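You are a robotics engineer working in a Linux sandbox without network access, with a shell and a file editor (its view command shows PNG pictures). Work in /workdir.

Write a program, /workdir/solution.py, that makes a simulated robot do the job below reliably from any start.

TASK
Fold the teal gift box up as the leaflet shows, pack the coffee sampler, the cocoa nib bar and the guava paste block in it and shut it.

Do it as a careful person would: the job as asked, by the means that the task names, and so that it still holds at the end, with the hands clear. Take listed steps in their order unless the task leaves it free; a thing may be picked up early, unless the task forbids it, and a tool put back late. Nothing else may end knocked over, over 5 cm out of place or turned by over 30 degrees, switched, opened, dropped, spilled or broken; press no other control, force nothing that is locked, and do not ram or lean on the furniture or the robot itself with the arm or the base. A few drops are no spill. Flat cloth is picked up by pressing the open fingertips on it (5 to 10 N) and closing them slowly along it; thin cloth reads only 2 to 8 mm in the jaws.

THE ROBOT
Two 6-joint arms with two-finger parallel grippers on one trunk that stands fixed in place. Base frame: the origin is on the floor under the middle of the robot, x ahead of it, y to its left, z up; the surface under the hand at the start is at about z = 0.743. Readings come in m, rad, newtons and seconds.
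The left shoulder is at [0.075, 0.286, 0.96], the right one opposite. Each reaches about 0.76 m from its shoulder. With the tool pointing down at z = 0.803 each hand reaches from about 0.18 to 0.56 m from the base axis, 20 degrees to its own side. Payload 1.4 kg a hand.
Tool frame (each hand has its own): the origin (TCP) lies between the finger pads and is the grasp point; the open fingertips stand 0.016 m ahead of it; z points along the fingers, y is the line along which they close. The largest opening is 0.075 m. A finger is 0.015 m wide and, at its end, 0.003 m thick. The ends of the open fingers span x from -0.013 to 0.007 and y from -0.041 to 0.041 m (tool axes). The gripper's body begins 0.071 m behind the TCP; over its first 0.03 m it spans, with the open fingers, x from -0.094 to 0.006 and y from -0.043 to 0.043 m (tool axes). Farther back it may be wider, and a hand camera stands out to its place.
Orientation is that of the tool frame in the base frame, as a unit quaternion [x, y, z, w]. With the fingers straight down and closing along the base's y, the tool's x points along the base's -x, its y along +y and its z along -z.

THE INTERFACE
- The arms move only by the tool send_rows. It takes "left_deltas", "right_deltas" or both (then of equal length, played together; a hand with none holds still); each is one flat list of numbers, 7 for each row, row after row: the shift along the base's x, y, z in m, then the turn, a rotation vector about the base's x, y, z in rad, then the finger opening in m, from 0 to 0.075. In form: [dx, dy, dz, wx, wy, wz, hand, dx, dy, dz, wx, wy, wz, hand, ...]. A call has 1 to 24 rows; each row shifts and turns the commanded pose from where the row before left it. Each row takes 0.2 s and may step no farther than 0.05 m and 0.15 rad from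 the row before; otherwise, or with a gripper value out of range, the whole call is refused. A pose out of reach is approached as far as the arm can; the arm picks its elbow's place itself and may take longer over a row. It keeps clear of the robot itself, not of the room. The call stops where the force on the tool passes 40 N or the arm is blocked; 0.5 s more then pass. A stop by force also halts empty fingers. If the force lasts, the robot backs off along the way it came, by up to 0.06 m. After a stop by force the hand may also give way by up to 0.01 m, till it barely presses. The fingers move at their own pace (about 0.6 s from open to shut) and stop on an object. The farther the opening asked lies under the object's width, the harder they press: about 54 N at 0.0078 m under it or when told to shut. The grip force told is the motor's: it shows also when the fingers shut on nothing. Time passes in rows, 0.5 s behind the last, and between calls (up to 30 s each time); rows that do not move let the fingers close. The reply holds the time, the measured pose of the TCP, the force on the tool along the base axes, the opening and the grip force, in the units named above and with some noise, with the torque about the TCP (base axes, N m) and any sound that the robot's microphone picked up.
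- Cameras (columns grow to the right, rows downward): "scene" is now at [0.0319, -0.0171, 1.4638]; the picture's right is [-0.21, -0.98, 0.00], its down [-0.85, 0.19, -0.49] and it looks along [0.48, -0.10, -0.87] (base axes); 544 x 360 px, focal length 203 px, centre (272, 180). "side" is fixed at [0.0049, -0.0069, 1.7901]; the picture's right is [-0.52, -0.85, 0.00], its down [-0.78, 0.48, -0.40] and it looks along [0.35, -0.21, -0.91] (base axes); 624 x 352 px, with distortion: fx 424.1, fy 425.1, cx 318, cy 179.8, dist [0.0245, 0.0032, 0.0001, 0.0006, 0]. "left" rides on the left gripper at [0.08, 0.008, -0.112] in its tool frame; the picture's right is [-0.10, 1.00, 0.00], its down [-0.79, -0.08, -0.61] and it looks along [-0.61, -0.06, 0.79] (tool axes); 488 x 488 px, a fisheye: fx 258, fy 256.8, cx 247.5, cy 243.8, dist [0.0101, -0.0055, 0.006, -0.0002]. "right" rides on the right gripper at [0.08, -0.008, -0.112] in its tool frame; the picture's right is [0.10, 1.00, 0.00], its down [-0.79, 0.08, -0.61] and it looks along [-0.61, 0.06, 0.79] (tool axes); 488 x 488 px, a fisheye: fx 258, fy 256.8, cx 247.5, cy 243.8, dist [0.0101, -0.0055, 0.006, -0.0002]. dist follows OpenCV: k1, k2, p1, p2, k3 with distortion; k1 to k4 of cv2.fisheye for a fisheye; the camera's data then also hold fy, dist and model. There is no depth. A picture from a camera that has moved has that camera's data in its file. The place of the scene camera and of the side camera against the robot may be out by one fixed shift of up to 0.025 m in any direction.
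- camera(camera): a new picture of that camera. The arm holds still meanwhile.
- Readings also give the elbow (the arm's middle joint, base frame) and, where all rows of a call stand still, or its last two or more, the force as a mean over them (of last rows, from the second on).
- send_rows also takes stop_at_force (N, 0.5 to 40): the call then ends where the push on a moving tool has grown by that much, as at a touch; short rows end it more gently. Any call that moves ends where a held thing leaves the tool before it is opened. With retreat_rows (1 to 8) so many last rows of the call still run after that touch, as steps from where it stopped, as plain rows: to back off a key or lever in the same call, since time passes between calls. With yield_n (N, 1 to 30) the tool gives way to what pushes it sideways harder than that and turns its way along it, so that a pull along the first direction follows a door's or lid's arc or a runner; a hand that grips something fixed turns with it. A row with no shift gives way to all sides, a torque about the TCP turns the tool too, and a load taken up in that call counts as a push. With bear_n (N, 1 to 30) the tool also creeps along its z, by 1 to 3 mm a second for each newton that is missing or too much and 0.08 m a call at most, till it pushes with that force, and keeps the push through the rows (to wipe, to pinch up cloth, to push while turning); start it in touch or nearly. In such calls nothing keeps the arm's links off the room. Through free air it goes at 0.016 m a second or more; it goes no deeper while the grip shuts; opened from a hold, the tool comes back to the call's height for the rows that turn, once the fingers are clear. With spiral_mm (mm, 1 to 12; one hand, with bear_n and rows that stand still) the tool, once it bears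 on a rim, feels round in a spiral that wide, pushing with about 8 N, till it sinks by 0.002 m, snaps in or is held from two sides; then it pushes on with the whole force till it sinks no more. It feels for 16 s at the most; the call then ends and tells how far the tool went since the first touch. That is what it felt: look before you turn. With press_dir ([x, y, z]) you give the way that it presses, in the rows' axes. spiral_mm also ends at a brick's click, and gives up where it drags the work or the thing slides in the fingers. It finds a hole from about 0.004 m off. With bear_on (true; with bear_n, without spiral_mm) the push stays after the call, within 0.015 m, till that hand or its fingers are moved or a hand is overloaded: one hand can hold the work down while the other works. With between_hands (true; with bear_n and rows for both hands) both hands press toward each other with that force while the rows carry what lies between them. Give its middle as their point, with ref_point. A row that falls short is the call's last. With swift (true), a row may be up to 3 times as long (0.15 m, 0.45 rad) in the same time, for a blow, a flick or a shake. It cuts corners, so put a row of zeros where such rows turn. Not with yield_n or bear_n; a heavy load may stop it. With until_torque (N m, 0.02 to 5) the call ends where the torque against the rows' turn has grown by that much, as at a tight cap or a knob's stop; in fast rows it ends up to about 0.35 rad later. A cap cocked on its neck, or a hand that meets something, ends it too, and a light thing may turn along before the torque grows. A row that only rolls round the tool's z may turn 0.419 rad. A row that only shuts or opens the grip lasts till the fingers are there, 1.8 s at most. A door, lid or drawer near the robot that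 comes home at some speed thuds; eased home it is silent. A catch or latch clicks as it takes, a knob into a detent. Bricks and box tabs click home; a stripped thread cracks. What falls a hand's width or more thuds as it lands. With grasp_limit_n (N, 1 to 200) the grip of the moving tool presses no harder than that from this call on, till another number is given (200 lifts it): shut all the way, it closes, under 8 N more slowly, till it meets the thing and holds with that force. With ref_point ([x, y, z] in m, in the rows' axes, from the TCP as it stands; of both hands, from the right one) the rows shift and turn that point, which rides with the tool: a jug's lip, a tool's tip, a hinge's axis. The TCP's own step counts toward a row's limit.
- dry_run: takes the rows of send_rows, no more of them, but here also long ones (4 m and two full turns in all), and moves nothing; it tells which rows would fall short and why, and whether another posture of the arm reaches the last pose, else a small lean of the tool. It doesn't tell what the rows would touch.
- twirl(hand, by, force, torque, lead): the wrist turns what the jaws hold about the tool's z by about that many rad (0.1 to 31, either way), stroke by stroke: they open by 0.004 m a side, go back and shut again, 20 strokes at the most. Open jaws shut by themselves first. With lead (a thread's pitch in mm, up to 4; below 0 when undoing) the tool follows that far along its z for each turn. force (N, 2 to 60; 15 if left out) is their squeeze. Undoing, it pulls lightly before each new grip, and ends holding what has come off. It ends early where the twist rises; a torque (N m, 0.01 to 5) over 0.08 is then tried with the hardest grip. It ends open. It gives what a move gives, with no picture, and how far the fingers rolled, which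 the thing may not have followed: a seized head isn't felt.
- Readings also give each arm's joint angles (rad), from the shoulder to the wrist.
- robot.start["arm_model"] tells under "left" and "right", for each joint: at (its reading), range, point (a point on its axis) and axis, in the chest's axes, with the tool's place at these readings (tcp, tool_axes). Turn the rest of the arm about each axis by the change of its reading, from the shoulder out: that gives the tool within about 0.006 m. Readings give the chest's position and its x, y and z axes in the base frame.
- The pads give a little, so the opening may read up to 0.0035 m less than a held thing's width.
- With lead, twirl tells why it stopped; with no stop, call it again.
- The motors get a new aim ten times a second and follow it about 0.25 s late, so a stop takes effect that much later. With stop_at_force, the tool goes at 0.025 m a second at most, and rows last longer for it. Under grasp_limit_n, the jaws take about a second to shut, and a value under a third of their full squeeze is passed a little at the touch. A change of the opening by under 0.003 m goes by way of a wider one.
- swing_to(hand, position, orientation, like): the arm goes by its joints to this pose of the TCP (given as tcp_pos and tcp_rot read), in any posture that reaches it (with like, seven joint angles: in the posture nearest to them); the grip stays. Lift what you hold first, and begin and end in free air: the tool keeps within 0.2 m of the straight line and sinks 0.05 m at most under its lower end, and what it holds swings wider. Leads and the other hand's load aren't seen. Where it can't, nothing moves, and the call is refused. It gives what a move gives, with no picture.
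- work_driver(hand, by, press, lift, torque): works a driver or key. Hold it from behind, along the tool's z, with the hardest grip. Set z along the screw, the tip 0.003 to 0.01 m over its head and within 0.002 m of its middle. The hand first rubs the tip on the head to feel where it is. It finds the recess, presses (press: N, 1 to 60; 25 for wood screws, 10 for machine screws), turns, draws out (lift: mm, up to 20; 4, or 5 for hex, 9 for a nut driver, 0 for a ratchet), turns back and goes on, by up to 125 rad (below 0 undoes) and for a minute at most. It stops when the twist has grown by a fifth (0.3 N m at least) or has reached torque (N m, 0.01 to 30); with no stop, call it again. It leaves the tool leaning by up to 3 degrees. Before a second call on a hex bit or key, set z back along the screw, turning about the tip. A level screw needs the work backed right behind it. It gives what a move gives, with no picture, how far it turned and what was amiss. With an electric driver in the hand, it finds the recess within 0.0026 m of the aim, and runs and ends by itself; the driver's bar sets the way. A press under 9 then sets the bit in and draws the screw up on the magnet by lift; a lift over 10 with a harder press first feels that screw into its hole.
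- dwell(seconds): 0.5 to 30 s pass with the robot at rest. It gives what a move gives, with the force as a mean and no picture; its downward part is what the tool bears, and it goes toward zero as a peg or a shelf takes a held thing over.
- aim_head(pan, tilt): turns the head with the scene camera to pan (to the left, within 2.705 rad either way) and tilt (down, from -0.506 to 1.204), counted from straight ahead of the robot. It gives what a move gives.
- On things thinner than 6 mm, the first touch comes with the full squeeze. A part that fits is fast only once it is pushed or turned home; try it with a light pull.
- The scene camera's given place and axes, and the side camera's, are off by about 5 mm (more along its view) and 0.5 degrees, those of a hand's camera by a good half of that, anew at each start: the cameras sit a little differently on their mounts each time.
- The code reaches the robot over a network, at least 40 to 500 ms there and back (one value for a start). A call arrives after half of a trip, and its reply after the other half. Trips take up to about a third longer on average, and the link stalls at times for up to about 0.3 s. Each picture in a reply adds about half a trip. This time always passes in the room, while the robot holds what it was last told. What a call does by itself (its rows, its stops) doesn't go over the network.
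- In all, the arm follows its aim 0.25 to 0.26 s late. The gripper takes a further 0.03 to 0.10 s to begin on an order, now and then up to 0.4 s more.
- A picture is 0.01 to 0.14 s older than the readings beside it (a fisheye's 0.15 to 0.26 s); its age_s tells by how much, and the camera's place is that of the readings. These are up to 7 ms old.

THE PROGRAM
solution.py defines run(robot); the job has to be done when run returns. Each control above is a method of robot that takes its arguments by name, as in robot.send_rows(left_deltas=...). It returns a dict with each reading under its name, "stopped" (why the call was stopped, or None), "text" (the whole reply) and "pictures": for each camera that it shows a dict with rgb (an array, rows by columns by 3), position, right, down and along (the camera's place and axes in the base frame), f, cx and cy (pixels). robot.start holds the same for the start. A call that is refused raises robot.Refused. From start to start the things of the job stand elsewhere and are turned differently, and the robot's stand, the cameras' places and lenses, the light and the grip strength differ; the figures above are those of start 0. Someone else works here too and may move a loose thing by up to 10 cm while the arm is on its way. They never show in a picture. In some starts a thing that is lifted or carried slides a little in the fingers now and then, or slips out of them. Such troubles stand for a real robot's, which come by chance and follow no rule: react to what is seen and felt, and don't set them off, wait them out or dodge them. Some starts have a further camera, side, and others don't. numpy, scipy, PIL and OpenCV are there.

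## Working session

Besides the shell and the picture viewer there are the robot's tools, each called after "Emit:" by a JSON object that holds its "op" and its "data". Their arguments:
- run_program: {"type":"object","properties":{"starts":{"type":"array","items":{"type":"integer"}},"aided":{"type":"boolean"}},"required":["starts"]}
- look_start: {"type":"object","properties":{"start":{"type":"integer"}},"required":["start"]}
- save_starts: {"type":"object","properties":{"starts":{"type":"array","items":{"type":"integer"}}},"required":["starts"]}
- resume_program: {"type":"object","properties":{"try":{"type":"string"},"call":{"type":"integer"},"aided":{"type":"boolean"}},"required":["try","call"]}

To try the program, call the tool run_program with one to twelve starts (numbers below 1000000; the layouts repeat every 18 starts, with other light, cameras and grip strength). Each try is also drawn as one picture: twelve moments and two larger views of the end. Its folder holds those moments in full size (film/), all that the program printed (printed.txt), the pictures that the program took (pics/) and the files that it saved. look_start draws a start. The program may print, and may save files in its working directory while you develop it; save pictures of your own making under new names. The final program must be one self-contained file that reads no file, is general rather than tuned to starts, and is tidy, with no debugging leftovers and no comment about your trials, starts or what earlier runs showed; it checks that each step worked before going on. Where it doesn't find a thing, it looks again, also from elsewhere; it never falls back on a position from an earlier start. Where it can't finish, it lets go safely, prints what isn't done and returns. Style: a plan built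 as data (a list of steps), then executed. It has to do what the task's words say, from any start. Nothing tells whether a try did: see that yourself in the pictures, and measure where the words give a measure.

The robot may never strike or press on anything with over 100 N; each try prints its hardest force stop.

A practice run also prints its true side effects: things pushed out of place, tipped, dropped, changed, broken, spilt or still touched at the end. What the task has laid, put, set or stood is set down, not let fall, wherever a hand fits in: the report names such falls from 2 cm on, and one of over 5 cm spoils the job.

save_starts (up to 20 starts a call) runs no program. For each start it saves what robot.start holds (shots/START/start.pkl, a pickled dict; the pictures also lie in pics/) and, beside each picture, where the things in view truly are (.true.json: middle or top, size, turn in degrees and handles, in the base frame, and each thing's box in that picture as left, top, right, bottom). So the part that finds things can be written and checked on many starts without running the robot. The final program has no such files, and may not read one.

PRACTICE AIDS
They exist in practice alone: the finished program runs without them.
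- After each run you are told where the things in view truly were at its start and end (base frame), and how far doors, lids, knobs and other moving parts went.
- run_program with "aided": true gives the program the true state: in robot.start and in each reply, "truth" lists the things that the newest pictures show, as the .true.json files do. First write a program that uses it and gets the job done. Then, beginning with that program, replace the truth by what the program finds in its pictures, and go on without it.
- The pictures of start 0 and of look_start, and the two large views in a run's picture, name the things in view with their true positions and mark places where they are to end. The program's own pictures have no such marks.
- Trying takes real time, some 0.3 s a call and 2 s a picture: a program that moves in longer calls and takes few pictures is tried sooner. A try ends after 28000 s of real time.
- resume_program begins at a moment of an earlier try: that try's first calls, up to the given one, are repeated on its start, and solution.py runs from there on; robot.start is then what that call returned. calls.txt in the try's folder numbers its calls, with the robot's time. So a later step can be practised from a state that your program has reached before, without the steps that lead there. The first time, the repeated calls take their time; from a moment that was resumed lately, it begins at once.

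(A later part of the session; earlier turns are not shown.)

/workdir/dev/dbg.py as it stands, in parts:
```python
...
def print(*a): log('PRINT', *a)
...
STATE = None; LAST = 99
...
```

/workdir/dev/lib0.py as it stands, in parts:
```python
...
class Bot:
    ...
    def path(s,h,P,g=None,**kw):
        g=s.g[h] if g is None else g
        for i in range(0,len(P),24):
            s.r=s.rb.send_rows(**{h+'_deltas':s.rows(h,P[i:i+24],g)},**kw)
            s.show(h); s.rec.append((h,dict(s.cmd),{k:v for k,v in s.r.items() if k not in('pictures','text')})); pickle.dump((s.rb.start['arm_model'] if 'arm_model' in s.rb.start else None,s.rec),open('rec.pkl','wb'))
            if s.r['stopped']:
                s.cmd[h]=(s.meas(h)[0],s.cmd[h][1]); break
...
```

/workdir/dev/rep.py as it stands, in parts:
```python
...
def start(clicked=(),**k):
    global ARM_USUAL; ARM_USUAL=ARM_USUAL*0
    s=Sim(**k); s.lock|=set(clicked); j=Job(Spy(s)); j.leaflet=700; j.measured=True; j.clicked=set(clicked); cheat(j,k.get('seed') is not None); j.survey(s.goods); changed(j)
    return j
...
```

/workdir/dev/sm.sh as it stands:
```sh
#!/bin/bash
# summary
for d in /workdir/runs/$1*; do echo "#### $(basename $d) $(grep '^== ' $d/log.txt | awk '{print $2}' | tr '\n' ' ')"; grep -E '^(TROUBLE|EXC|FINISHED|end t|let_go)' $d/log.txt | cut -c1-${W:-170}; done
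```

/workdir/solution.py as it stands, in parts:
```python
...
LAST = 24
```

```bash
cd /workdir; cat src/d1_goods.py src/d3_lid.py
```

```text
# ---------------------------------------------------------------- handling the goods

# How a good is held: the hand, the turn of the grip against the good, and the hand's nod and lean.
Hold = namedtuple('Hold', 'hand twist nod lean')

# Each good's place across the box: where it is lowered, where it is set down, and its tilt on the way.
SLOTS = {'coffee sampler': (-42, -45, 9), 'cocoa nib bar': (16, 3, 0), 'guava paste block': (52, 50, -9)}


def at_good(job, name, hold, place, up=0, grip=75, tilt=0):
    """The waypoint at which a hand has a good that lies at this place, or so much above it."""
    width, _, height = GOODS[name].size
    lean = hold.lean + SIDE[hold.hand] * tilt
    Z = max(height - 13, 4) + abs(sin(lean)) * width / 2 + up
    return job.way(hold.hand, 0, -max(up - 60, 0) * sin(hold.nod), Z, nod=hold.nod, lean=lean, grip=grip,
                   place=(*place[:2], place[2] + hold.twist))


def best_hold(job, name, nods, goal=None):
    """The most comfortable hold with which a good can be picked up, and set down lengthwise at a goal."""
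    place, rated = job.goods[name], []
    hand = 'left' if place[1] > 0 else 'right'
    for flip, skew, nod, lean in product((0, 180), (0, -12, 12, -24, 24), nods, (0,) if goal is None else (0, -8, 8, -15, 15)):
        hold = Hold(hand, flip + skew, nod, lean)
        spots = [place] if goal is None else [place, (*goal, -90 - hold.twist)]
        margin = job.arms.margin(hand, *[at_good(job, name, hold, spot, up) for spot in spots for up in (0, 55, 100)])
        if margin > 0.03:
            rated.append((min(margin, 0.25) - abs(skew) / 100 - abs(lean) / 100 - abs(nod - 25) / 600, hold))
    return max(rated, default=(0, None))[1]


def holds(job, name, hand):
    return abs(job.arms.opening(hand) + 1.5 - GOODS[name].size[0]) < 6


def pick(job, name, choose):
    """Picks a good up, looking again till it lies where the hand expects it."""
    for _ in range(4):
        if name not in job.goods:
            job.survey([name])
        hold = name in job.goods and choose()
        if not hold:
            raise Trouble(f'the {name} is out of sight or reach')
        place = job.goods[name]
        job.hover([OTHER[hold.hand]], 300, -20, 170)
        job.arms.swing({hold.hand: at_good(job, name, hold, place, 100)})
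        if job.spot(job.sight.take(hold.hand), name, place, 140) <= 0.8:
            del job.goods[name]
        elif np.abs(offset(place, job.goods[name])).max() < 20:
            break
    else:
        raise Trouble(f'the {name} was lost from sight')
    hand, at = hold.hand, partial(at_good, job, name, hold, job.goods[name])
    job.go(hand, at(40))
    job.arms.settle(hand, within=3)
    job.go(hand, at(3), step=12)
    job.go(hand, at())
    job.arms.settle(hand)
    job.go(hand, *[at(grip=0)] * 6, grasp_limit_n=30)
    rep(job, 'grip', hand)  #D
    if not holds(job, name, hand):
        raise Trouble(f'the hand missed the {name}')
    job.arms.trim[hand][:] = 0
    job.go(hand, at(35, 0), carrying=True)
    return hold


def in_the_way(job, spot):
    """Whether a good at this spot could be touched while the box is slid about and folded."""
    place = job.sight.place
    for _ in range(8):
        goal = next_stroke(job, place)
        for share in (0, 0.5, 1):
            origin, B = frame(place + offset(place, goal) * share)
            if np.linalg.norm(origin[:2] + CARD.points @ B[:2, :2].T - spot[:2], axis=1).min() < 70:
                return True
        place = goal
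    return abs(spot[1]) < (340 if spot[0] < 600 else 230)


def free_spots(job, name):
    """Spots of bare table beside the work, the best first."""
    x0, y0, _ = job.goods[name]
    u, v = np.meshgrid(np.arange(-60.0, 61, 6), np.arange(-48.0, 49, 6))
    wide = np.meshgrid(np.arange(200.0, 620, 6), np.arange(-560.0, 560, 6))
    bare = np.float32(np.max([table_map(view, *wide)[0] for view in job.table_views], 0))
    spots = []
    for x, y in product(range(320, 540, 30), np.sign(y0) * np.array([375, 410, 445, 480])):
        others = [place for other, place in job.goods.items() if other != name]
        if not in_the_way(job, (x, y)) and all(np.hypot(x - p[0], y - p[1]) > 108 for p in others):
            share = cv2.remap(bare, np.float32(x + u - 200) / 6, np.float32(y + v + 560) / 6, cv2.INTER_LINEAR)
            own = np.hypot(x + u - x0, y + v - y0) < 65
            if np.maximum(share, own).mean() > 0.96:
                spots.append((np.hypot(x - x0, y - y0) + 0.6 * abs(x - 400), (x, y)))
    return [spot for _, spot in sorted(spots)]


PACKING_NODS = (24, 29, 34, 40)


def lies_ready(job, name):
    return name in job.goods and not in_the_way(job, job.goods[name]) and bool(best_hold(job, name, PACKING_NODS))


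def put_down(job, name, hold, place):
    hand, at = hold.hand, partial(at_good, job, name, hold, place)
    job.arms.swing({hand: at(45, 0)}, carrying=True)
    job.go(hand, at(12, 0), at(0, 0), step=12, carrying=True)
    job.arms.settle(hand, within=2.5)
    job.go(hand, *[at(0)] * 4, at(40), at(100))
    del job.goods[name]
    job.spot(job.sight.take(hand), name, place, 140)


def set_aside(job, name):
    """Lays a good lengthwise beside the work."""
    chosen = {}

    def choose():
        for spot in free_spots(job, name)[:10]:
            chosen['spot'], hold = spot, best_hold(job, name, range(-30, 51, 10), spot)
            if hold:
                return hold

    hold = pick(job, name, choose)
    log('aside', hold, chosen)  #D
    put_down(job, name, hold, np.array([*chosen['spot'], -90 - hold.twist]))


def in_box(job, name):
    """A good's X, Y and turn in the box's frame."""
    shift = offset(job.sight.place, job.goods[name])
    return np.r_[rot_z(-job.sight.place[2])[:2, :2] @ shift[:2], wrap(2 * shift[2]) / 2]


def is_packed(job, name):
    if name not in job.goods:
        return False
    X, Y, angle = in_box(job, name)
    half = np.abs(rot_z(angle)[:2, :2]) @ GOODS[name].size[:2] / 2
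    return abs(X) + half[0] < 86 and abs(Y) + half[1] < 60


def pack(job, name):
    """Lays a good in its slot in the box."""
    if name in job.goods and not best_hold(job, name, PACKING_NODS):
        set_aside(job, name)
    hold = pick(job, name, lambda: best_hold(job, name, PACKING_NODS))
    hand, (entry, slot, tilt) = hold.hand, SLOTS[name]
    origin, B = frame(job.sight.place)
    slid = np.zeros(2)

    def at(X, up, grip=0):
        place = np.r_[origin[:2] + B[:2, :2] @ ([X, 2] - slid), job.sight.place[2] - hold.twist]
        return at_good(job, name, hold, place, up + 3, grip, tilt)

    job.arms.swing({hand: at(SIDE[hand] * 250, 45)}, carrying=True)
    job.go(hand, at(SIDE[hand] * 190, 90), carrying=True)
    job.go(hand, at(entry, 90), at(entry, 66), carrying=True)
    job.arms.settle(hand)
    rep(job, 'over', hand); snap(job, hand, 'over')  #D
    job.go(hand, at(entry, 27), step=15, carrying=True)
    job.arms.settle(hand)
    job.go(hand, at(entry, 4), at(slot, 2), at(slot, 0), step=8, carrying=True)
    rep(job, 'down', hand)  #D
    gap = GOODS[name].size[0] + 6
    job.go(hand, *[at(slot, 0, gap)] * 3, at(slot + 27 * sin(tilt), 27, gap), step=10)
    job.go(hand, at(slot + 60 * sin(tilt), 107, gap))
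    del job.goods[name]
    job.spot(job.sight.take(hand), name, origin, 70, level=3, border=0)
    job.hover([hand])


# ---------------------------------------------------------------- the lid

def flip(job, hands, roll):
    """Turns hands about their fingers, well clear of the lid."""
    job.hover(hands, 240, 0, 200, lean=50, nod=10, roll=roll)


def fold_tuck(job, top=130):
    """The left hand holds the lid and braces it while a fingertip of the right bends the tuck over."""
    def lid(out, grip, press=0):
        way = job.behind('left', 'lid', (58, 206), {}, off=0, lean=68, roll=-90, nod=job.sight.folds['back'] - 90, grip=grip)
        return drawn_back(way, out)._replace(push=np.array([0, 0, -press]))

    def at(a, force=0, off=5):
        how = ramp(a, [0, 30, 60, 90], lean=[60, 48, 36, 30], nod=[-6, 2, 8, 15], roll=[94, 96, 96, 90])
        return job.behind('right', 'tuck', (20, 290), {'tuck': a}, force, off, **how)

    def bend(*steps):
        ways = [at(a, force) for a, force in steps]
        braces = [hold._replace(push=hold.push - w.push, point=hold.R.T @ (w.p + w.R @ w.point - hold.p)) for w in ways]
        job.arms.move({'right': ways, 'left': braces}, step=10)

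    hold = lid(0, 0, 3)
    flip(job, ['left'], -65)
    job.go('left', lid(120, 75), lid(90, 75))
    job.arms.settle('left')
    job.go('left', lid(0, 75), step=15)
    job.arms.settle('left')
    job.go('left', *[lid(0, 0)] * 5, hold, grasp_limit_n=200)
    rep(job, 'lid', 'left')  #D
    job.go('right', job.way('right', 190, 40, 230, lean=55, roll=90), job.way('right', 125, 95, 230, lean=60, nod=-3, roll=92),
           at(-15, 0, 14))
    for a in np.linspace(0, top, 9)[1:]:
        bend(*[(b, 0.05 * (b + 18)) for b in (a - top / 16, a)])
        job.arms.correct(*HANDS, most=20)
    job.arms.settle(*HANDS, within=2, most=20)
    rep(job, 'top', 'right')  #D
    job.sight.expect({'tuck': 76})
    job.arms.wait(10)
    for h in HANDS:
        job.arms.trim[h] *= 0.3
    bend((top - 20, top * 0.025), (top * 0.7, top * 0.008), (top * 0.55, 0), (top * 0.42, 0))
    job.go('left', hold)
    job.go('right', job.way('right', 200, 30, 240, lean=50, roll=90), step=20)
    job.go('left', *[lid(0, 40)] * 3, lid(110, 40))
    flip(job, ['left'], -65)
    flip(job, ['left'], 60)


def start_wings(job, top=86):
    """Grips both wings and turns them as far as the wrists go."""
    def at(hand, a, grip, r=28):
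        return job.behind(hand, f'{hand} wing', (87.2 + r, 170 + (r - 28) * 0.35), {f'{hand} wing': a}, off=0,
                          lean=np.interp(a, [0, 85], [61, 71]), roll=90, yaw=-a, grip=grip)

    flip(job, HANDS, 90)
    job.both(at, (0, 60, 100), (0, 60, 70))
    job.arms.settle(*HANDS, within=3)
    job.both(at, (0, 60), step=15)
    job.both(at, *[(0, 0)] * 5, grasp_limit_n=200)
    job.both(at, *[(a, 0) for a in np.linspace(0, top, 6)], step=15)
    rep(job, 'top', 'right')  #D
    rest = 0.56 * top
    job.sight.expect({f'{h} wing': rest for h in HANDS})
    job.arms.wait(5)
    job.both(at, (top * 0.8, 0), (rest, 0), *[(rest, 30)] * 3, (rest, 30, 80), step=15)
    flip(job, HANDS, 90)


def fold_wings(job, top=156):
    """Pushes both wings in and squeezes them against the lid, so that they spring back to right angles."""
    def at(hand, a, force=0, gap=None, r=35, out=0, off=4):
        across = r * sin(a) - off * cos(a) + 1.5
        way = job.behind(hand, f'{hand} wing', (87.2 + r, 192), {f'{hand} wing': a}, 0, off, lean=64, roll=-90, finger=1,
                         gap=gap or across)
        inward = frame(job.sight.place)[1][:, 0] * -SIDE[hand]
        return way._replace(push=inward * force, p=way.p - inward * out)

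    now = min(job.sight.folds[f'{h} wing'] for h in HANDS)
    flip(job, HANDS, -65)
    job.both(at, (now, 0, 60, 44, 70), (now, 0, 60, 44, 22))
    job.arms.settle(*HANDS, within=2)
    for a, gap, r in ((66, 60, 43), (82, 60, 40), (98, 56, 37), (112, 50, 35)):
        job.both(at, (a, 0.07 * (a - now * 0.7), gap, r), step=10)
        job.arms.correct(*HANDS)
    job.both(at, *[(116, 5)] * 2, (128, 6))
    job.arms.correct(*HANDS)
    job.both(at, (135, 6), (145, 6), *[(top, 5, None, 35, 0, 1.5)] * 3, step=10, grasp_limit_n=200)
    job.arms.settle(*HANDS, within=3)
    rep(job, 'top', 'right', 1)  #D
    job.sight.expect({f'{h} wing': 92 for h in HANDS})
    job.arms.wait(10)
    job.arms.forget()
    job.both(at, (135,), (115, 0, 48), (95, 0, 58), (85, 0, 58), (85, 0, 58, 35, 80), step=15)
    flip(job, HANDS, -65)
    flip(job, HANDS, 60)


def shut(job, top=132):
    """Pinches the tuck towards the lid, lowers the lid till the tuck is inside and presses it home."""
    hand = 'right'

    def on(panel, spot, tilt, tuck):
        R, t = folded({**job.sight.folds, 'lid': tilt + 90 - job.sight.folds['back'], 'tuck': tuck})[panel]
        return (R @ [0, spot, -1.5] + t)[1:]

    def nip(tilt, tuck, press=0, r=34, wider=0, up=0):
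        """One fingertip on the tuck, the other behind the lid, which leans forward by tilt."""
        nod = max(tilt - 90 + tuck / 2, -20)
        Y, Z = on('tuck', 246.1 + r, tilt, tuck) + rot_z(nod)[:2, :2] @ [-wider / 2, up + 4]
        span = (r * sin(tuck) - 1.5 * cos(tuck) + 1.5) / cos(tilt - nod)
        return job.way(hand, 10, Y, Z, lean=42, roll=90, nod=nod, finger=-1, gap=span + wider,
                       push=(0, press * sin(tilt), -press * cos(tilt)))

    def flat(tilt, nod, gap, press, up=0):
        Y, Z = on('lid', 246.1 - 24, tilt, 0)
        return job.way(hand, 10, Y, Z + 4 + up, lean=42, roll=90, nod=nod, finger=1, gap=gap,
                       push=(0, -press * cos(tilt), -press * sin(tilt)))

    def stop(off, out=0, up=0):
        return job.way(OTHER[hand], 30 + out, -66 - off, 25 + out * 0.3 + up, lean=45, nod=12, roll=90)

    now = job.sight.folds['tuck']
    job.arms.move({hand: [job.way(hand, 170, 25, 225, lean=42, roll=90, grip=60), nip(0, now, wider=20, up=24)],
                   OTHER[hand]: [stop(20, 130, 60), stop(14, 20), stop(1)]})
    job.arms.settle(*HANDS)
    job.go(hand, nip(0, now, wider=20, up=2), nip(-3, 95, 3, wider=8), nip(-3, 108, 6, wider=2), nip(-3, 122, 8), step=8)
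    job.arms.correct(hand)
    job.go(hand, nip(-3, 128, 8), *[nip(-3, top, 7)] * 3, step=8)
    rep(job, 'nipped', hand, -1)  #D
    for tilt in (15, 30, 45, 60, 72):
        job.arms.correct(hand)
        job.go(hand, nip(tilt, top, 5), step=8)
        rep(job, f'lid{tilt} {job.arms.miss(hand, job.arms.way[hand]).round()}', hand, -1)  #D
    job.arms.correct(hand)
    snap(job, 'scene', 'half')  #D
    job.go(hand, nip(73, 125, 2, 30), nip(74, 112, 0, 22), flat(74, 30, 34, 2), flat(75, 12, 60, 3), step=8)
    rep(job, 'off', hand, 1)  #D
    job.go(hand, flat(82, 12, 60, 5), flat(90, 12, 60, 10), flat(90, 12, 60, 16), step=8)
    job.sight.expect({'lid': 90, 'tuck': 91, 'back': 90})
    job.arms.wait(10)
    job.arms.move({hand: [flat(90, 12, 60, 0, 4), flat(90, 12, 60, 0, 70)], OTHER[hand]: [stop(14, 20), stop(20, 130, 60)]}, step=15)
```

```bash
cd /workdir; cat src/c_job.py src/bb_things.py dev/dbg.py
```

```text
# ---------------------------------------------------------------- the job

def berth(x):
    """The place straight ahead at which the box faces the robot."""
    return np.array([x, 0, -90.0])


def offset(place, goal):
    return np.r_[goal[:2] - place[:2], wrap(goal[2] - place[2])]


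def drawn_back(way, mm):
    return way._replace(p=way.p - way.R[:, 2] * mm, push=np.zeros(3))


class Job:
    """What is known about the things on the table, and moves in the box's terms."""

    def __init__(self, robot):
        self.robot = robot
        self.arms = Arms(robot)
        self.sight = Sight(self.arms)
        self.goods = {}             # where each good was last seen: x, y and turn
        self.table_views = []
        self.leaflet = None         # how far ahead it stands
        self.measured = False
        self.clicked = set()        # the sides whose tabs are home

    def way(self, hand, X, Y, Z, lean=0, roll=0, nod=0, yaw=0, gap=0, finger=0, push=(0, 0, 0), grip=None,
            place=None, floor=0):
        """A waypoint for a fingertip in the box's frame, with X counted towards the hand's own side.

        At roll 0 the fingers close along X, at roll 90 along Y; finger +1 is the outer or the far one.
        With lean the wrist goes to the hand's own side, with nod away from the lid.
        """
        s = SIDE[hand]
        origin, B = frame(self.sight.place if place is None else place)
        R = B @ rot_z(s * yaw) @ rot_x(nod) @ rot_y(s * lean) @ rot_z(90 + s * roll) @ DOWN
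        point = fingertip(gap, -s * finger)
        p = origin + B @ [s * X, Y, Z] - R @ point
        lowest = p[2] + R[2] @ fingertip(0, 0) - np.abs(R[2, :2]) @ [6.5, gap / 2 + 2]
        p[2] += max(TABLE + floor - lowest, 0)
        return Way(p, R, gap if grip is None else grip, B @ np.multiply(push, [s, 1, 1]), point)

    def behind(self, hand, panel, spot, folds, force=0, off=4.5, **how):
        """A waypoint for a fingertip on the outer face of a panel, at a spot of the flat blank, pushing it."""
        mirror = np.array([SIDE[hand], 1, 1])
        R, t = folded({**self.sight.folds, **folds})[panel]
        return self.way(hand, *(mirror * (R @ (mirror * [*spot, -off]) + t)), push=mirror * R[:, 2] * force, **how)

    def tip(self, hand, finger=0):
        """Where a fingertip is, in the terms of way()."""
        s = SIDE[hand]
        (origin, B), (p, R) = frame(self.sight.place), self.arms.pose(hand)
        return B.T @ (p + R @ fingertip(self.arms.opening(hand), -s * finger) - origin) * [s, 1, 1]

    def go(self, hand, *ways, **options):
        self.arms.move({hand: ways}, **options)

    def both(self, at, *specs, **options):
        """Both hands through the waypoints at(hand, *spec)."""
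        self.arms.move({h: [at(h, *spec) for spec in specs] for h in HANDS}, **options)

    def hover(self, hands, X=270, Y=-30, Z=180, **how):
        """Swings open hands to a pose in the air beside the box."""
        x, y, _ = self.sight.place
        place = (np.clip(x, 330, 430), np.clip(y, -50, 50), -90)
        self.arms.swing({h: self.way(h, X, Y, Z, **{'gap': 75, 'place': place, 'roll': 20, **how}) for h in hands})

    def let_go(self):
        """Opens the hands where they are and takes them back, up and out of the work, each as far as it can go."""
        arms = self.arms
        arms.forget()
        for h in HANDS:
            arms.restart(h, min(arms.opening(h) + 28, 75))
        for leg, h in product(('open', 'back', 'up', 'out', 'rest'), HANDS):
            way = arms.way[h]
            low = way.p[2] < TABLE + 190
            shift = {'back': low * (np.array([0, 0, 20]) - 60 * way.R[:, 2]), 'up': [0, 0, max(TABLE + 170 - way.p[2], 0)],
                     'out': [0, -SIDE[h] * np.clip(250 + SIDE[h] * (way.p[1] - self.sight.place[1]), 0, 200), 0]}.get(leg, 0)
            goals = [way._replace(p=way.p + shift + [ahead, 0, 0]) for ahead in (0, 25, -25, 50, -50, 90, -90)]
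            try:
                if leg == 'open':
                    self.go(h, *[way] * 4, grasp_limit_n=200)
                elif leg == 'rest':
                    self.hover([h], 300, -20, 170)
                else:
                    self.go(h, max(goals, key=lambda goal: min(arms.margin(h, goal), 0.1)), step=20)
            except (Trouble, self.robot.Refused) as trouble:
                print(f'  trouble while letting go: {trouble}')

    def look(self, before, loose, spread):
        """Finds the box's shape anew, from what it is thought to be and from what it was before."""
        sight = self.sight
        if not self.measured:
            self.hover(HANDS, 300, -20, 170)
            self.find_blank()
            return
        self.hover(HANDS, 165, -10, 170, lean=25, roll=80)
        views = [sight.take(h) for h in HANDS]
        fast = {f'{h} {part}': 90 for h in self.clicked for part in ('outer', 'top', 'inner', 'front ear', 'back ear')}
        sight.expect(fast)
        self.hover(HANDS, 300, -20, 170)
        views.append(sight.take('scene'))
        for wider in (False, True):
            sight.doubt(30, 12, {name: 25 if wider or name in loose else spread for name in FOLDS if name not in fast})
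            starts = [sight.shape.copy(), np.r_[before[:3], [fast.get(name, a) for name, a in zip(FOLDS, before[3:])]]]
            if wider:
                starts += [starts[0] + np.r_[80 * cos(a), 80 * sin(a), np.zeros(17)] for a in range(0, 360, 90)]
            fits = sight.fit(views, sight.search(views, starts), (5, 4, 3, 3))
            compare(self)  #D
            if fits:
                return
        raise Trouble('the box is not to be made out')

    def find_blank(self):
        """Finds the flat blank anywhere on the table."""
        for pan in (0, 0.5, -0.5):
            self.robot.aim_head(pan=pan, tilt=1.05)
            view = self.sight.take('scene')
            match, self.sight.place[:] = search_blank(view)
            self.sight.doubt(25, 4, {})
            if match > 0.4 and self.sight.fit([view], self.sight.shape, (8, 8, 7, 7, 4, 3), learn=True):
                log('match', round(match, 2)); compare(self)  #D
                return view
        raise Trouble('the blank is not in sight')

    def calibrate(self, poses, place):
        """Learns the arms' errors from pictures of the flat blank, taken in various postures."""
        for at, how in poses:
            self.arms.move({h: [self.way(h, *at, gap=75, place=place, **how)] for h in HANDS}, step=45)
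            for h in HANDS:
                ok = self.sight.fit([self.sight.take(h)], self.sight.shape, (35, 25, 15, 8, 5, 3, 3), learn=True)
                log('  cal', h, ok, self.sight.note)  #D

    def spot(self, view, name, around, reach, level=0, border=3):
        """Notes a good's place if the view shows it, and tells how well it matched."""
        score, middle, angle = find_good(view, name, np.r_[around[:2], TABLE + level + GOODS[name].size[2]], reach, border=border)
        log('  spot', name[:5], round(score, 2), middle[:2].round(), angle, true_good(self, name))  #D
        if score > 0.8:
            self.goods[name] = np.r_[middle[:2], angle]
        return score

    def survey(self, names):
        """Looks over the table from one pose after another, till these goods have been seen clearly."""
        best = dict.fromkeys(names, (0.8, None))
        self.table_views = []
        for X, Y, Z, roll in ((330, 30, 220, 80), (230, 0, 220, 80), (450, 30, 220, 80), (330, -60, 200, 0), (330, 120, 180, 20)):
            self.hover(HANDS, X, Y, Z, roll=roll, nod=8, place=berth(370))
            views = [self.sight.take(camera) for camera in (*HANDS, 'scene')]
            self.table_views += views
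            for name, view in product(names, views):
                score, middle, angle = find_good(view, name, np.array([420, view.at[1] * 0.8, TABLE + GOODS[name].size[2]]),
                                                 650 if view is views[2] else 380)
                best[name] = max(best[name], (score, np.r_[middle[:2], angle]), key=lambda match: match[0])
            log('survey', [(n[:5], round(s, 2), p is not None and p.round(), true_good(self, n)) for n, (s, p) in best.items()])  #D
            if len(self.table_views) > 3 and all(score > 0.86 for score, _ in best.values()):
                break
        for name, (_, place) in best.items():
            self.goods.pop(name, None)
            if place is not None:
                self.goods[name] = place


# ---------------------------------------------------------------- the goods and the table

def oval(x, y, across, along, first=0, last=360):
    angles = np.linspace(first, last, 16)
    return np.c_[x + across * cos(angles), y + along * sin(angles)]


def bowl(y):
    return [(oval(0, y, 14, 13, 180), (160, 95, 70)), (oval(0, y, 12, 9, 0, 180), (80, 60, 58))]


# A good's width, length and height, its colour, and the patches of the print on its top.
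Good = namedtuple('Good', 'size colour print')
GOODS = {
    'coffee sampler': Good((46, 85, 20), (178, 62, 60), [
        (oblong(-23, 23, -31, 29), (238, 230, 220)), (oblong(-18, 18, 12, 24), (175, 165, 160)),
        (oblong(-13, 13, 32, 39), (220, 160, 155)), (oblong(-7, 7, -38, -33), (210, 135, 130)), *bowl(-15)]),
    'cocoa nib bar': Good((40, 88, 16), (215, 190, 75), [
        ([(-20, -44), (20, -44), (20, 10), (-20, -1)], (215, 212, 200)), (oblong(-16, 16, 26, 37), (120, 102, 58)),
        (oblong(-16, 16, -40, -36), (165, 163, 155)), *bowl(-16)]),
    'guava paste block': Good((42, 70, 17), (215, 138, 160), [
        ([(-21, -35), (21, -35), (21, 9), (-21, 0)], (218, 210, 192)), (oblong(-17, 17, 19, 31), (135, 85, 98)),
        (oblong(-16, 16, -32, -27), (172, 165, 150)), (oval(-4, -15, 8.5, 8.5), (232, 155, 55)),
        (oval(6, -12, 7, 7), (232, 155, 55))])}
SHADED_WOOD = (135, 92, 68)


def shades(rgb):
    """Brightness and two colour differences, which the light only shifts."""
    red, green, blue = np.log(rgb + 12).transpose(2, 0, 1)
    return cv2.GaussianBlur(np.dstack([(red + green + blue) / 3, 1.6 * (red - green), 1.2 * (green - blue)]), (0, 0), 1)


def sketch(good, cell, border):
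    """A good's top as it looks from above, with a border of table."""
    half = np.round((np.array(good.size[:2]) + 2 * border) / cell) * cell / 2
    image = np.full((*np.int32(half[::-1] * 8), 3), SHADED_WOOD, np.float32)
    width, length = good.size[0] / 2, good.size[1] / 2
    for outline, colour in [(oblong(-width, width, -length, length), good.colour), *good.print]:
        cv2.fillPoly(image, [np.int32((outline + half) * 4)], colour)
    return shades(cv2.resize(image, tuple(np.int32(np.round(2 * half / cell))), interpolation=cv2.INTER_AREA))


def match_good(view, good, middle, axes, reach, turns, cell, border):
    """The best match of a good's top in a plane: its score, middle and turn."""
    template = sketch(good, cell, border)
    n = int(reach / cell)
    u, v = np.meshgrid(*[(np.arange(-n, n + size) - (size - 1) / 2) * cell for size in template.shape[1::-1]])
    best = (-1, middle, 0)
    for angle in turns:
        A = axes @ rot_z(angle)
        patch = view.sample(view.rgb, view.project(middle + np.dstack([u, v]) @ A[:, :2].T))
        match = cv2.matchTemplate(shades(patch), template, cv2.TM_CCOEFF_NORMED)
        i, j = np.unravel_index(match.argmax(), match.shape)
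        if match[i, j] > best[0]:
            best = (match[i, j], middle + A[:, :2] @ [j - n, i - n] * cell, angle)
    return best


def find_good(view, name, middle, reach, axes=np.eye(3), turns=range(0, 360, 12), border=3):
    """As match_good, first coarsely and then finely; the score is 0 where another good fits better."""
    _, middle, angle = match_good(view, GOODS[name], middle, axes, reach, turns, 4, border)
    score, middle, angle = match_good(view, GOODS[name], middle, axes, 6, angle + np.arange(-9, 10, 1.5), 2, border)
    rival = max(match_good(view, GOODS[other], middle, axes, 10, [angle], 2, border)[0] for other in GOODS if other != name)
    return score * (score > rival), middle, angle


def table_map(view, x, y):
    """Where the table shows bare wood and where paper, on a grid of places."""
    rgb = view.sample(view.rgb, view.project(np.stack([x, y, np.full_like(x, TABLE)], -1))) + 5
    warmth, light = np.log(rgb[..., 0] / rgb[..., 2]), rgb.sum(2)
    warm = warmth > 0.3
    usual, level = np.median(warmth[warm]), np.median(light[warm])
    wood = (np.abs(warmth - usual) < 0.25) & (light > 0.4 * level) & (light < 1.7 * level)
    return wood, (warmth < usual - 0.3) & (rgb[..., 0] > 0.75 * rgb[..., 1]) & (light > 0.9 * level)


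def find_leaflet(view):
    """How far ahead the leaflet stands."""
    x, y = np.meshgrid(np.arange(300.0, 1000, 4), np.arange(-300.0, 300, 4))
    paper = cv2.morphologyEx(np.uint8(table_map(view, x, y)[1]), cv2.MORPH_CLOSE, np.ones((5, 5)))
    paper = cv2.morphologyEx(paper, cv2.MORPH_OPEN, np.ones((27, 3)), borderValue=0)
    return x[(paper > 0) & (np.abs(y) < 110)].min(initial=x.max())


import pickle, base64, zlib, traceback, sys
np.set_printoptions(precision=1, suppress=True, linewidth=220, legacy='1.25')
_LOG = []
def log(*a):
    if not _LOG: _LOG.append(open('log.txt', 'w'))
    _LOG[0].write(' '.join(str(x) for x in a) + '\n'); _LOG[0].flush()
def print(*a): log('PRINT', *a)
def key(n): return n.replace('teal gift box ', '').replace(' wall top', ' top').replace(' wall', '').replace('lid wing', 'wing').replace(' flap', '')
def short(n): return ''.join(w[0] for w in n.split()).upper() if ' ' in n else n
class Spy:
    def __init__(s, robot, n0=0):
        s.rb = robot; s.start = robot.start; s.Refused = robot.Refused; s.last = dict(robot.start); s.n = n0; s.k = 0; s.tag = ''; s.job = None; s.T = {}; s.stage = ''; s.prev = {}
    def __getattr__(s, name):
        def call(**k):
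            s.n += 1
            r = getattr(s.rb, name)(**k); s.last = {**s.last, **r}
            for t in r.get('truth') or []: s.T[key(t['name'])] = dict(t, n=s.n)
            if name == 'camera':
                s.k += 1; c = k['camera']; d = dict(s.last); d['pictures'] = {c: r['pictures'][c]}
                if s.job: d['state'] = s.job.sight.state.copy(); d['spread'] = np.float32(s.job.sight.spread)
                pickle.dump(d, open(f'shot{s.k:03d}_{s.tag or s.stage}_{c}.pkl', 'wb'))
            else:
                note = [l[:110] for l in r['text'].split('\n') if l and not l.startswith(('time', 'left_', 'right_', 'chest', 'head', 'left joints', 'right joints', 'stops so far'))]
                if note: log(f"  !{s.n} t={s.last['time']:.0f}", *note)
            return r
        return call
def truth(j, age=0): return {n: t for n, t in j.robot.T.items() if t['n'] >= j.robot.n - age}
def true_place(j):
    b = j.robot.T.get('teal gift box'); return b and np.array([b['centre'][0] * 1e3, b['centre'][1] * 1e3, b['yaw']])
def true_good(j, n):
    b = j.robot.T.get(n); return b and f"true{np.array([*np.array(b['centre']) * 1e3 - [0, 0, 743], b['yaw']]).astype(int)}" + (f"tilt{b['tilt']}" if b['tilt'] else '')
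def changed(j):
    out = []
    for n, t in sorted(truth(j).items()):
        if 'now' in t and abs(t['now'] - j.robot.prev.get(n, 0)) > 2.5: out.append(f"{short(n)}={t['now']:.0f}"); j.robot.prev[n] = t['now']
    return ' '.join(out)
def rep(j, tag='', hand=None, finger=0):
    b = j.robot.T.get('teal gift box')
    pos = f"{hand[0]}{j.tip(hand, finger).round().astype(int)} g{j.arms.opening(hand):.0f} F{(frame(j.sight.place)[1].T @ j.robot.last[hand + '_force']).round().astype(int)}" if hand else ''
    log(f"  {j.robot.n} {tag}", pos, b and f"box{true_place(j).astype(int)}" + (f" tilt{b['tilt']} z{b['centre'][2]}" if b['tilt'] else ''), changed(j))
def tab(j, tag, hand):
    T = truth(j); t, i = (T.get(f'{hand} {n}', {}).get('now') for n in ('top', 'inner'))
    log(' ', j.robot.n, tag, j.tip(hand).round(), f"g{j.arms.opening(hand):.1f} gf{j.robot.last[hand + '_grip_force']} F{np.round(j.robot.last[hand + '_force'])} t={t} i={i} heard={j.arms.heard}")
def gauge(j):
    if true_place(j) is not None: j.gauge = offset(true_place(j), j.sight.place); log('gauge', j.gauge, 'errors', [np.degrees(j.arms.errors[h][:6]) for h in HANDS])
def compare(j):
    T = truth(j, 6); f = j.sight.folds; tp = true_place(j); seen = getattr(j, 'said', {}); j.said = dict(f)
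    log(' look', j.sight.note, j.sight.place.round(), tp is not None and f"err{offset(tp, j.sight.place) - getattr(j, 'gauge', 0)}",
        ' '.join(f"{short(n)}={a:.0f}" + (f"({T[n]['now']:.0f})" if n in T else '') for n, a in f.items() if abs(a - seen.get(n, 0)) > 3 or n in T and abs(T[n]['now'] - a) > 5))
def snap(j, cam, tag): j.robot.tag = tag; j.robot.camera(camera=cam); j.robot.tag = ''
def note_margin(arms, h, ways):
    m = arms.margin(h, *ways)
    if m < 0:
        w = min(ways, key=lambda w: arms.margin(h, w)); f = sys._getframe()
        names = []
        while f and len(names) < 6: names.append(f'{f.f_code.co_name}:{f.f_lineno}'); f = f.f_back
        log('  margin', h, round(m, 2), w.p.round(), np.array2string(joints_for(h, w.p, w.R, arms.errors[h])[0], precision=2), names[2:5])
def in_trouble(j, e):
    log('TROUBLE', repr(e)[:100], [f'{f.name}:{f.lineno}' for f in traceback.extract_tb(e.__traceback__)][1:-1])
    for h in HANDS: rep(j, 'exc', h); snap(j, h, 'exc')
    snap(j, 'scene', 'exc')
def save(j, name, index):
    a = j.arms; d = {k: v for k, v in j.__dict__.items() if k not in ('robot', 'arms', 'sight', 'table_views')}
    st = dict(n=j.robot.n, index=index, job=d, state=j.sight.state, spread=j.sight.spread, sent=a.sent, joints=a.joints, slack=a.slack, way={h: tuple(w) for h, w in a.way.items()}, reply={k: v for k, v in j.robot.last.items() if k != 'pictures'})
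    pickle.dump(st, open(f'state_{name}.pkl', 'wb'))
def announce(j, step):
    i = PLAN.index(step); j.count = getattr(j, 'count', {}); j.count[i] = j.count.get(i, 0) + 1; name = f'{i}{"abcdefghijkl"[j.count[i] - 1]}'; j.robot.stage = name
    log(f"== {name} {step.aim} call {j.robot.n} t={j.robot.last['time']:.0f}"); save(j, name, i)
STATE = None; LAST = 99
def run(robot):
    spy = Spy(robot); st = STATE and pickle.loads(zlib.decompress(base64.b64decode(STATE)))
    if st: spy.start = {**st['reply'], **robot.start}; spy.last = dict(spy.start); spy.n = st['n']
    j = Job(spy); spy.job = j; first = 0
    if st:
        j.__dict__.update(st['job']); j.count = {}; j.sight.state[:] = st['state']; j.sight.spread = st['spread']; a = j.arms; first = st['index']
        a.sent, a.joints, a.slack, a.way = st['sent'], st['joints'], st['slack'], {h: Way(*w) for h, w in st['way'].items()}
    try:
        for step in PLAN[first:LAST + 1]: perform(j, step)
        log('FINISHED')
        if LAST + 1 < len(PLAN): announce(j, PLAN[LAST + 1])
    except Exception as e:
        log('EXC', repr(e)[:150], [f'{f.name}:{f.lineno}' for f in traceback.extract_tb(e.__traceback__)][1:])
    log('end t=', j.robot.last['time'])
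```

```bash
cd /workdir; cat src/a_core.py
```

```text
import re
from collections import namedtuple
from functools import partial
from itertools import product

import cv2
import numpy as np
from scipy.spatial.transform import Rotation

# Lengths are in mm and the angles of poses and creases in degrees, except inside the arm model.
HANDS = ('left', 'right')
SIDE = {'left': -1, 'right': 1}
OTHER = {'left': 'right', 'right': 'left'}
TABLE = 743.0


class Trouble(Exception):
    """A step did not work out."""


# ---------------------------------------------------------------- rotations

def turn(w):
    return cv2.Rodrigues(np.asarray(w, float))[0]


def turn_of(R):
    return Rotation.from_matrix(R).as_rotvec()


def rot_x(deg):
    return turn([np.radians(deg), 0, 0])


def rot_y(deg):
    return turn([0, np.radians(deg), 0])


def rot_z(deg):
    return turn([0, 0, np.radians(deg)])


def wrap(deg):
    return (deg + 180) % 360 - 180


def sin(deg):
    return np.sin(np.radians(deg))


def cos(deg):
    return np.cos(np.radians(deg))


def ramp(x, xs, **lists):
    return {key: np.interp(x, xs, ys) for key, ys in lists.items()}


# ---------------------------------------------------------------- the arms

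DOWN = np.diag([-1.0, 1, -1])
FLANGE = np.array([[0, 0, 1.0], [0, 1, 0], [-1, 0, 0]])
UPPER_ARM, FOREARM, WRIST = 264.0, np.array([245.0, 0, 60]), 74.1
TCP = np.array([44, 0, 166.3])
LIMITS = np.array([[-2.58, 3.02], [-1.535, 2.059], [0.035, 3.054],
                   [-1.535, 1.535], [0.035, 3.106], [-2.059, 2.059]])
STIFFNESS = np.array([80, 80, 80, 10, 10, 10]) * 1e3      # N mm / rad
STICTION = np.array([4, 12, 9, 7, 7, 4]) * 1e-3           # rad


def arm_foot(hand):
    return np.array([60, -300 * SIDE[hand], 960.0])


def forward(hand, q):
    """The tool's place and axes, and a point and the axis of each joint."""
    s, foot = SIDE[hand], arm_foot(hand)
    R1 = turn([0, 0, s * q[0]])
    shoulder = foot + 20 * R1[:, 0]
    R2 = R1 @ turn([0, q[1], 0])
    elbow = shoulder + UPPER_ARM * R2[:, 2]
    R3 = R2 @ turn([0, q[2] - np.pi / 2, 0])
    bend = elbow + R3 @ FOREARM
    R4 = R3 @ turn([0, q[3], 0])
    wrist = bend + WRIST * R4[:, 0]
    R5 = R4 @ turn([0, 0, -s * (q[4] - np.pi / 2)])
    R = R5 @ turn([s * q[5], 0, 0]) @ FLANGE
    points = np.array([foot, shoulder, elbow, bend, wrist, wrist])
    axes = np.array([[0, 0, s], R1[:, 1], R1[:, 1], R1[:, 1], -s * R4[:, 2], s * R5[:, 0]])
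    return wrist + R @ TCP, R, points, axes


def inverse(hand, p, R):
    """Joint angles for a tool pose, and how far they are from the nearest limit."""
    s = SIDE[hand]
    wrist = p - R @ TCP - arm_foot(hand)
    bearing = np.arctan2(wrist[1], wrist[0])
    R1 = turn([0, 0, bearing])
    z = R1.T @ R[:, 2]
    swing = np.arcsin(np.clip(z[1], -1, 1))
    pitch = np.arctan2(-z[2], z[0])
    pitch += 2 * np.pi * (pitch < -1.5)
    u = np.hypot(wrist[0], wrist[1]) - 20 - WRIST * np.cos(pitch)
    v = wrist[2] + WRIST * np.sin(pitch)
    fore = np.linalg.norm(FOREARM)
    c = (u * u + v * v - UPPER_ARM ** 2 - fore ** 2) / (2 * UPPER_ARM * fore)
    e = np.arccos(np.clip(c, -1, 1))
    q2 = np.arctan2(u, v) - np.arctan2(fore * np.sin(e), UPPER_ARM + fore * np.cos(e))
    q3 = e + np.arctan2(FOREARM[2], FOREARM[0])
    rest = (R1 @ turn([0, pitch, 0]) @ turn([0, 0, swing])).T @ R @ FLANGE.T
    q = np.array([s * bearing, q2, q3, pitch - q2 - q3 + np.pi / 2, np.pi / 2 - s * swing,
                  s * np.arctan2(rest[2, 1], rest[1, 1])])
    return q, min((q - LIMITS[:, 0]).min(), (LIMITS[:, 1] - q).min(), 3 * (1 - c))


def weight_torques(hand, q):
    """Rough torques (N m) of the arm's own weight about its joints."""
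    p, R, points, axes = forward(hand, q)
    lumps = [((points[1] + points[2]) / 2, 1.0, 1), (points[2], 0.4, 1), ((points[2] + points[3]) / 2, 0.7, 2),
             (points[3], 0.4, 2), (points[4], 0.4, 3), (p - R @ [30, 0, 110], 0.7, 5)]
    return sum((np.cross(at - points, [0, 0, -9.81e-3 * kg]) * axes).sum(1) * (np.arange(6) <= last)
               for at, kg, last in lumps)


# The parts of an arm's error vector, with their usual values and spreads.
ZEROS, SAG, FOOT_SHIFT, FOOT_TILT, EYE_SHIFT, EYE_TILT = (slice(a, b) for a, b in (
    (0, 6), (6, 9), (9, 12), (12, 15), (15, 18), (18, 21)))
SCALE = 21
ARM_USUAL = np.r_[[0] * 6, [0.0015] * 3, [0] * 3, 0, -0.01, 0, [0] * 6, -0.007]
ARM_SPREAD = np.r_[[0.012] * 3, 0.035, 0.035, 0.06, [0.001] * 3, [6] * 3, [0.008] * 3, [2.5] * 3, [0.005] * 3, 0.004]


def joint_errors(errors, torques):
    return errors[ZEROS] + np.r_[0, errors[SAG] * torques[1:4], 0, 0]


def true_pose(hand, q, errors, torques):
    p, R = forward(hand, q + joint_errors(errors, torques))[:2]
    tilt, foot = turn(errors[FOOT_TILT]), arm_foot(hand)
    return tilt @ (p - foot) * (1 + errors[SCALE]) + foot + errors[FOOT_SHIFT], tilt @ R


def joints_for(hand, p, R, errors):
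    """The joint readings at which the tool truly has this pose, and their margin to the limits."""
    tilt, foot = turn(errors[FOOT_TILT]), arm_foot(hand)
    q, margin = inverse(hand, tilt.T @ (p - foot - errors[FOOT_SHIFT]) / (1 + errors[SCALE]) + foot, tilt.T @ R)
    q = q - joint_errors(errors, weight_torques(hand, q))
    return q, min(margin + 0.05, (q - LIMITS[:, 0]).min(), (LIMITS[:, 1] - q).min())


# A waypoint: the TCP's place and axes, the opening, the force to exert and its point in tool axes.
Way = namedtuple('Way', 'p R grip push point', defaults=(np.zeros(3), np.zeros(3)))


def fingertip(opening, finger):
    """A fingertip in tool axes; finger is +1 or -1 along the tool's y, or 0 for the middle."""
    return np.array([-2.5, finger * opening / 2, 16])


# The corners of a hand's camera, body and wrist, in tool axes.
HAND_CORNERS = np.array([(x, s * y, z) for x, y, z in ((106, 25, -100), (106, 25, -140), (-94, 43, -60), (-94, 43, -100),
                                                       (6, 43, -70), (-84, 40, -180), (-4, 40, -180)) for s in (1, -1)])


def room_to_stand(way):
    """How far the hand stays in front of the robot's own stand."""
    x, _, z = (way.p + HAND_CORNERS @ way.R.T).T
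    return (x - np.interp(z, [930, 1000], [160, 140])).min()


class Arms:
    """Moves the hands through waypoints, allowing for the arms' errors, stiction and softness."""

    def __init__(self, robot):
        self.robot = robot
        self.reply = dict(robot.start)
        self.errors = {h: ARM_USUAL for h in HANDS}
        self.sent, self.joints, self.slack, self.way = {}, {}, {}, {}
        self.trim = {h: np.zeros(3) for h in HANDS}
        self.heard = 0
        for h in HANDS:
            self.restart(h, min(self.opening(h), 75))

    def reading(self, hand):
        return (np.array(self.reply[hand + '_tcp_pos']) * 1e3,
                Rotation.from_quat(self.reply[hand + '_tcp_rot']).as_matrix())

    def opening(self, hand):
        return self.reply[hand + '_grip_width'] * 1e3

    def pose(self, hand):
        q = inverse(hand, *self.reading(hand))[0]
        return true_pose(hand, q, self.errors[hand], weight_torques(hand, q))

    def restart(self, hand, grip):
        self.sent[hand] = self.reading(hand)
        self.joints[hand] = inverse(hand, *self.sent[hand])[0]
        self.slack[hand] = np.zeros(6)
        self.way[hand] = Way(*self.pose(hand), grip)

    def margin(self, hand, *ways):
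        """How far the joints stay from their limits at these waypoints, and the hand from the stand (rad or dm)."""
        return min(min(joints_for(hand, way.p, way.R, self.errors[hand])[1], room_to_stand(way) / 100) for way in ways)

    def eased(self, hand, way):
        """A waypoint, with the hand tilted a little about its fingertip if that brings it within reach."""
        for _ in range(6):
            if self.margin(hand, way) > 0.03:
                break
            tilts = [turn(0.035 * sign * axis) @ way.R for axis in np.eye(3) for sign in (1, -1)]
            way = max((way._replace(R=R, p=way.p + (way.R - R) @ way.point) for R in tilts), key=partial(self.margin, hand))
        return way

    def rows(self, hand, ways):
        (p, R), rows = self.sent[hand], []
        for way in ways:
            self.trim[hand] *= np.exp(-np.linalg.norm(way.p - self.way[hand].p) / 150)
            self.way[hand] = way
            q = joints_for(hand, way.p + self.trim[hand], way.R, self.errors[hand])[0]
            self.slack[hand] = np.clip(self.slack[hand] + 10 * (q - self.joints[hand]), -STICTION, STICTION)
            self.joints[hand] = q
            tcp, axes_now, points, axes = forward(hand, q)
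            give = np.cross(axes, tcp + axes_now @ way.point - points) @ way.push / STIFFNESS
            aim = np.clip(q + self.slack[hand] + give, LIMITS[:, 0] + 0.01, LIMITS[:, 1] - 0.01)
            p_next, R_next = forward(hand, aim)[:2]
            shift, spin = p_next - p, turn_of(R_next @ R.T)
            share = min(1, 49 / (np.linalg.norm(shift) + 1e-9), 0.149 / (np.linalg.norm(spin) + 1e-9))
            rows += [*(shift * share / 1e3), *(spin * share), np.clip(way.grip, 0, 75) / 1e3]
            p, R = p + shift * share, turn(spin * share) @ R
        self.sent[hand] = (p, R)
        return [float(x) for x in rows]

    def move(self, paths, step=30, carrying=False, **options):
        """Plays {hand: waypoints}, the hands' n-th waypoints together."""
        dense = {h: [self.way[h]] for h in paths}
        for i in range(max(map(len, paths.values()))):
            ends = {h: (dense[h][-1], self.eased(h, path[min(i, len(path) - 1)])) for h, path in paths.items()}
            n = 1 + int(max(max(np.linalg.norm(b.p - a.p) / step, np.linalg.norm(turn_of(b.R @ a.R.T)) / min(0.11, step / 150),
                                np.linalg.norm(b.push - a.push) / 8) for a, b in ends.values()))
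            for h, (a, b) in ends.items():
                spin = turn_of(b.R @ a.R.T)
                dense[h] += [Way(a.p + (b.p - a.p) * t, turn(spin * t) @ a.R, b.grip,
                                 a.push + (b.push - a.push) * t, a.point + (b.point - a.point) * t)
                             for t in np.arange(1, n + 1) / n]
        for h in paths:
            note_margin(self, h, dense[h][1:])  #D
            if self.margin(h, *dense[h][1:]) < min(self.margin(h, dense[h][0]), 0) - 0.03:
                raise Trouble(f'the {h} hand cannot reach')
        dense = {h: ways[1:] for h, ways in dense.items()}
        while dense[h]:
            self.reply = self.robot.send_rows(**{h + '_deltas': self.rows(h, dense[h][:24]) for h in dense}, **options)
            self.heard += self.reply['text'].count('click')
            stop, done = self.reply['stopped'], 24
            short = [h for h in dense if h + ' hand out of reach' in self.reply['text']]
            if stop or short:
                dense = {**{h: [self.way[h]] * len(dense[[*dense][0]]) for h in HANDS}, **dense}
                for h in HANDS if stop else short:
                    self.restart(h, self.way[h].grip)
                if short or carrying or 'left the tool' not in stop:
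                    raise Trouble(stop or f'the {short[0]} hand fell short')
                done = int(re.search(r'row (\d+)', self.reply['text'])[1])
            dense = {h: ways[done:] for h, ways in dense.items()}

    def swing(self, goals, **options):
        """Takes {hand: waypoint} through free air, turning each joint evenly."""
        paths = {}
        for h, goal in goals.items():
            first, last = (joints_for(h, way.p, way.R, self.errors[h])[0] for way in (self.way[h], self.eased(h, goal)))
            paths[h] = [Way(*true_pose(h, q, self.errors[h], weight_torques(h, q)), goal.grip)
                        for q in np.linspace(first, last, 5)[1:-1]] + [goal]
        self.move(paths, step=45, **options)

    def miss(self, hand, way):
        """From where a waypoint's fingertip is to where it should be."""
        p, R = self.pose(hand)
        return way.p + way.R @ way.point - p - R @ way.point

    def correct(self, *hands, most=15):
        """Adds what the hands now miss their waypoints by to their later aims."""
        for h in hands:
            self.trim[h] = np.clip(self.trim[h] + self.miss(h, self.way[h]), -most, most)

    def forget(self):
        for h in HANDS:
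            self.trim[h] = np.zeros(3)

    def settle(self, *hands, within=1.5, most=15):
        """Aims further until the hands have got to their last waypoints."""
        for _ in range(3):
            if max(np.linalg.norm(self.miss(h, self.way[h])) for h in hands) < within:
                break
            self.correct(*hands, most=most)
            self.move({h: [self.way[h]] for h in hands})

    def wait(self, seconds):
        self.reply = self.robot.dwell(seconds=seconds)
        self.heard += self.reply['text'].count('click')
```

```bash
cd /workdir/dev; cat > mk.sh <<'E'
#!/bin/bash
# mk.sh LAST [RUNDIR-prefix STATE]...   (extra code in $X)
cd /workdir/dev; cat $(LC_ALL=C ls ../src/*.py) dbg.py $X > ../solution.py; echo "LAST = $1" >> ../solution.py; shift
[ -n "$2" ] && python3 - "$@" <<'P'
import base64,zlib,glob,pickle,sys,os
a=sys.argv[1:]; S={}
for r,s in zip(a[::2],a[1::2]):
    f=glob.glob(f'/workdir/runs/{r}*/state_{s}.pkl')[0]; b=open(f,'rb').read(); d=pickle.loads(b); print(os.path.basename(os.path.dirname(f)),'call',d['n'])
    S[d['reply']['time']]=base64.b64encode(zlib.compress(b))
open('../solution.py','a').write('\nSTATE=%r\n'%S)
P
python3 -m py_compile ../solution.py
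E
python3 - <<'E'
s=open('dbg.py').read()
s=s.replace("st = STATE and pickle.loads(zlib.decompress(base64.b64decode(STATE)))","st = STATE and pickle.loads(zlib.decompress(base64.b64decode(STATE[min(STATE, key=lambda t: abs(t - robot.start['time']))])))")
open('dbg.py','w').write(s)
E
./mk.sh 24 061_start27 16a 061_start32 16a 061_start34 16a 061_start35 16a; ./sm.sh 061 | tail -30; nproc
(nohup bash -c 'for i in $(seq 1 200); do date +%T; top -bn1 | head -12 | tail -6 | cut -c1-90; sleep 60; done' > /tmp/top.log 2>&1 &)
```

```text
061_start27 call 340
061_start32 call 573
061_start34 call 391
061_start35 call 432
TROUBLE Trouble('the hand missed the coffee sampler') ['set_aside:967']
TROUBLE Trouble('the right hand cannot reach') ['take_measure:1551', 'calibrate:810']
TROUBLE Trouble('the right hand cannot reach') ['take_measure:1551', 'calibrate:810']
TROUBLE Trouble('the right hand cannot reach') ['take_measure:1551', 'calibrate:810']
EXC Trouble('it did not work in 3 tries') ['perform:1625']
end t= 236.6
#### 061_start32 0a 2a 3a 4a 4b 4c 4d 4e 4f 4g 4h 4i 4j 4k 5a 6a 6b 7a 8a 8b 8c 9a 9b 9c 10a 11a 11b 12a 13a 13b 14a 15a 16a 16b 16c 
TROUBLE Trouble('the left hand fell short') ['back_wall:1217', 'go:737']
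TROUBLE Trouble('stopped in row 6 (right hand): the force on the tool passed its limit at 40 N (the readings ['back_ear:1276', 'fold_ear:1253', 'go:737']
TROUBLE Trouble('the right side flap did not roll over') ['side_wall:1372']
TROUBLE Trouble('the right side flap did not roll over') ['side_wall:1372']
TROUBLE Trouble('the hand missed the front wall') ['carry_by_front:1073']
TROUBLE Trouble('the right side flap did not roll over') ['side_wall:1372']
EXC Trouble('it did not work in 3 tries') ['perform:1625']
end t= 1336.8
#### 061_start34 0a 1a 4a 5a 6a 7a 8a 8b 9a 9b 9c 9d 10a 11a 11b 12a 13a 14a 15a 16a 16b 16c 
TROUBLE Trouble('stopped in row 10 (left hand): the force on the tool passed its limit at 40 N (the readings ['back_wall:1210', 'pinch:1131', 'take:1204', 'go:737']
TROUBLE Trouble('the right side flap did not roll over') ['side_wall:1372']
TROUBLE Trouble('the right side flap did not roll over') ['side_wall:1372']
TROUBLE Trouble('the right side flap did not roll over') ['side_wall:1372']
EXC Trouble('it did not work in 3 tries') ['perform:1625']
end t= 1078.4
#### 061_start35 0a 1a 2a 3a 4a 5a 6a 6b 7a 8a 8b 9a 9b 9c 9d 10a 11a 11b 12a 13a 14a 15a 16a 16b 16c 
TROUBLE Trouble('stopped in row 9 (left hand): the force on the tool passed its limit at 40 N (the readings  ['start_front:1159', 'pinch:1125', 'go:737']
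TROUBLE Trouble('stopped in row 8 (left hand): the force on the tool passed its limit at 40 N (the readings  ['back_wall:1210', 'pinch:1131', 'take:1204', 'go:737']
TROUBLE Trouble('the right side flap did not roll over') ['side_wall:1372']
TROUBLE Trouble('the right side flap did not roll over') ['side_wall:1372']
TROUBLE Trouble('the right side flap did not roll over') ['side_wall:1372']
EXC Trouble('it did not work in 3 tries') ['perform:1625']
end t= 1216.5
2
```

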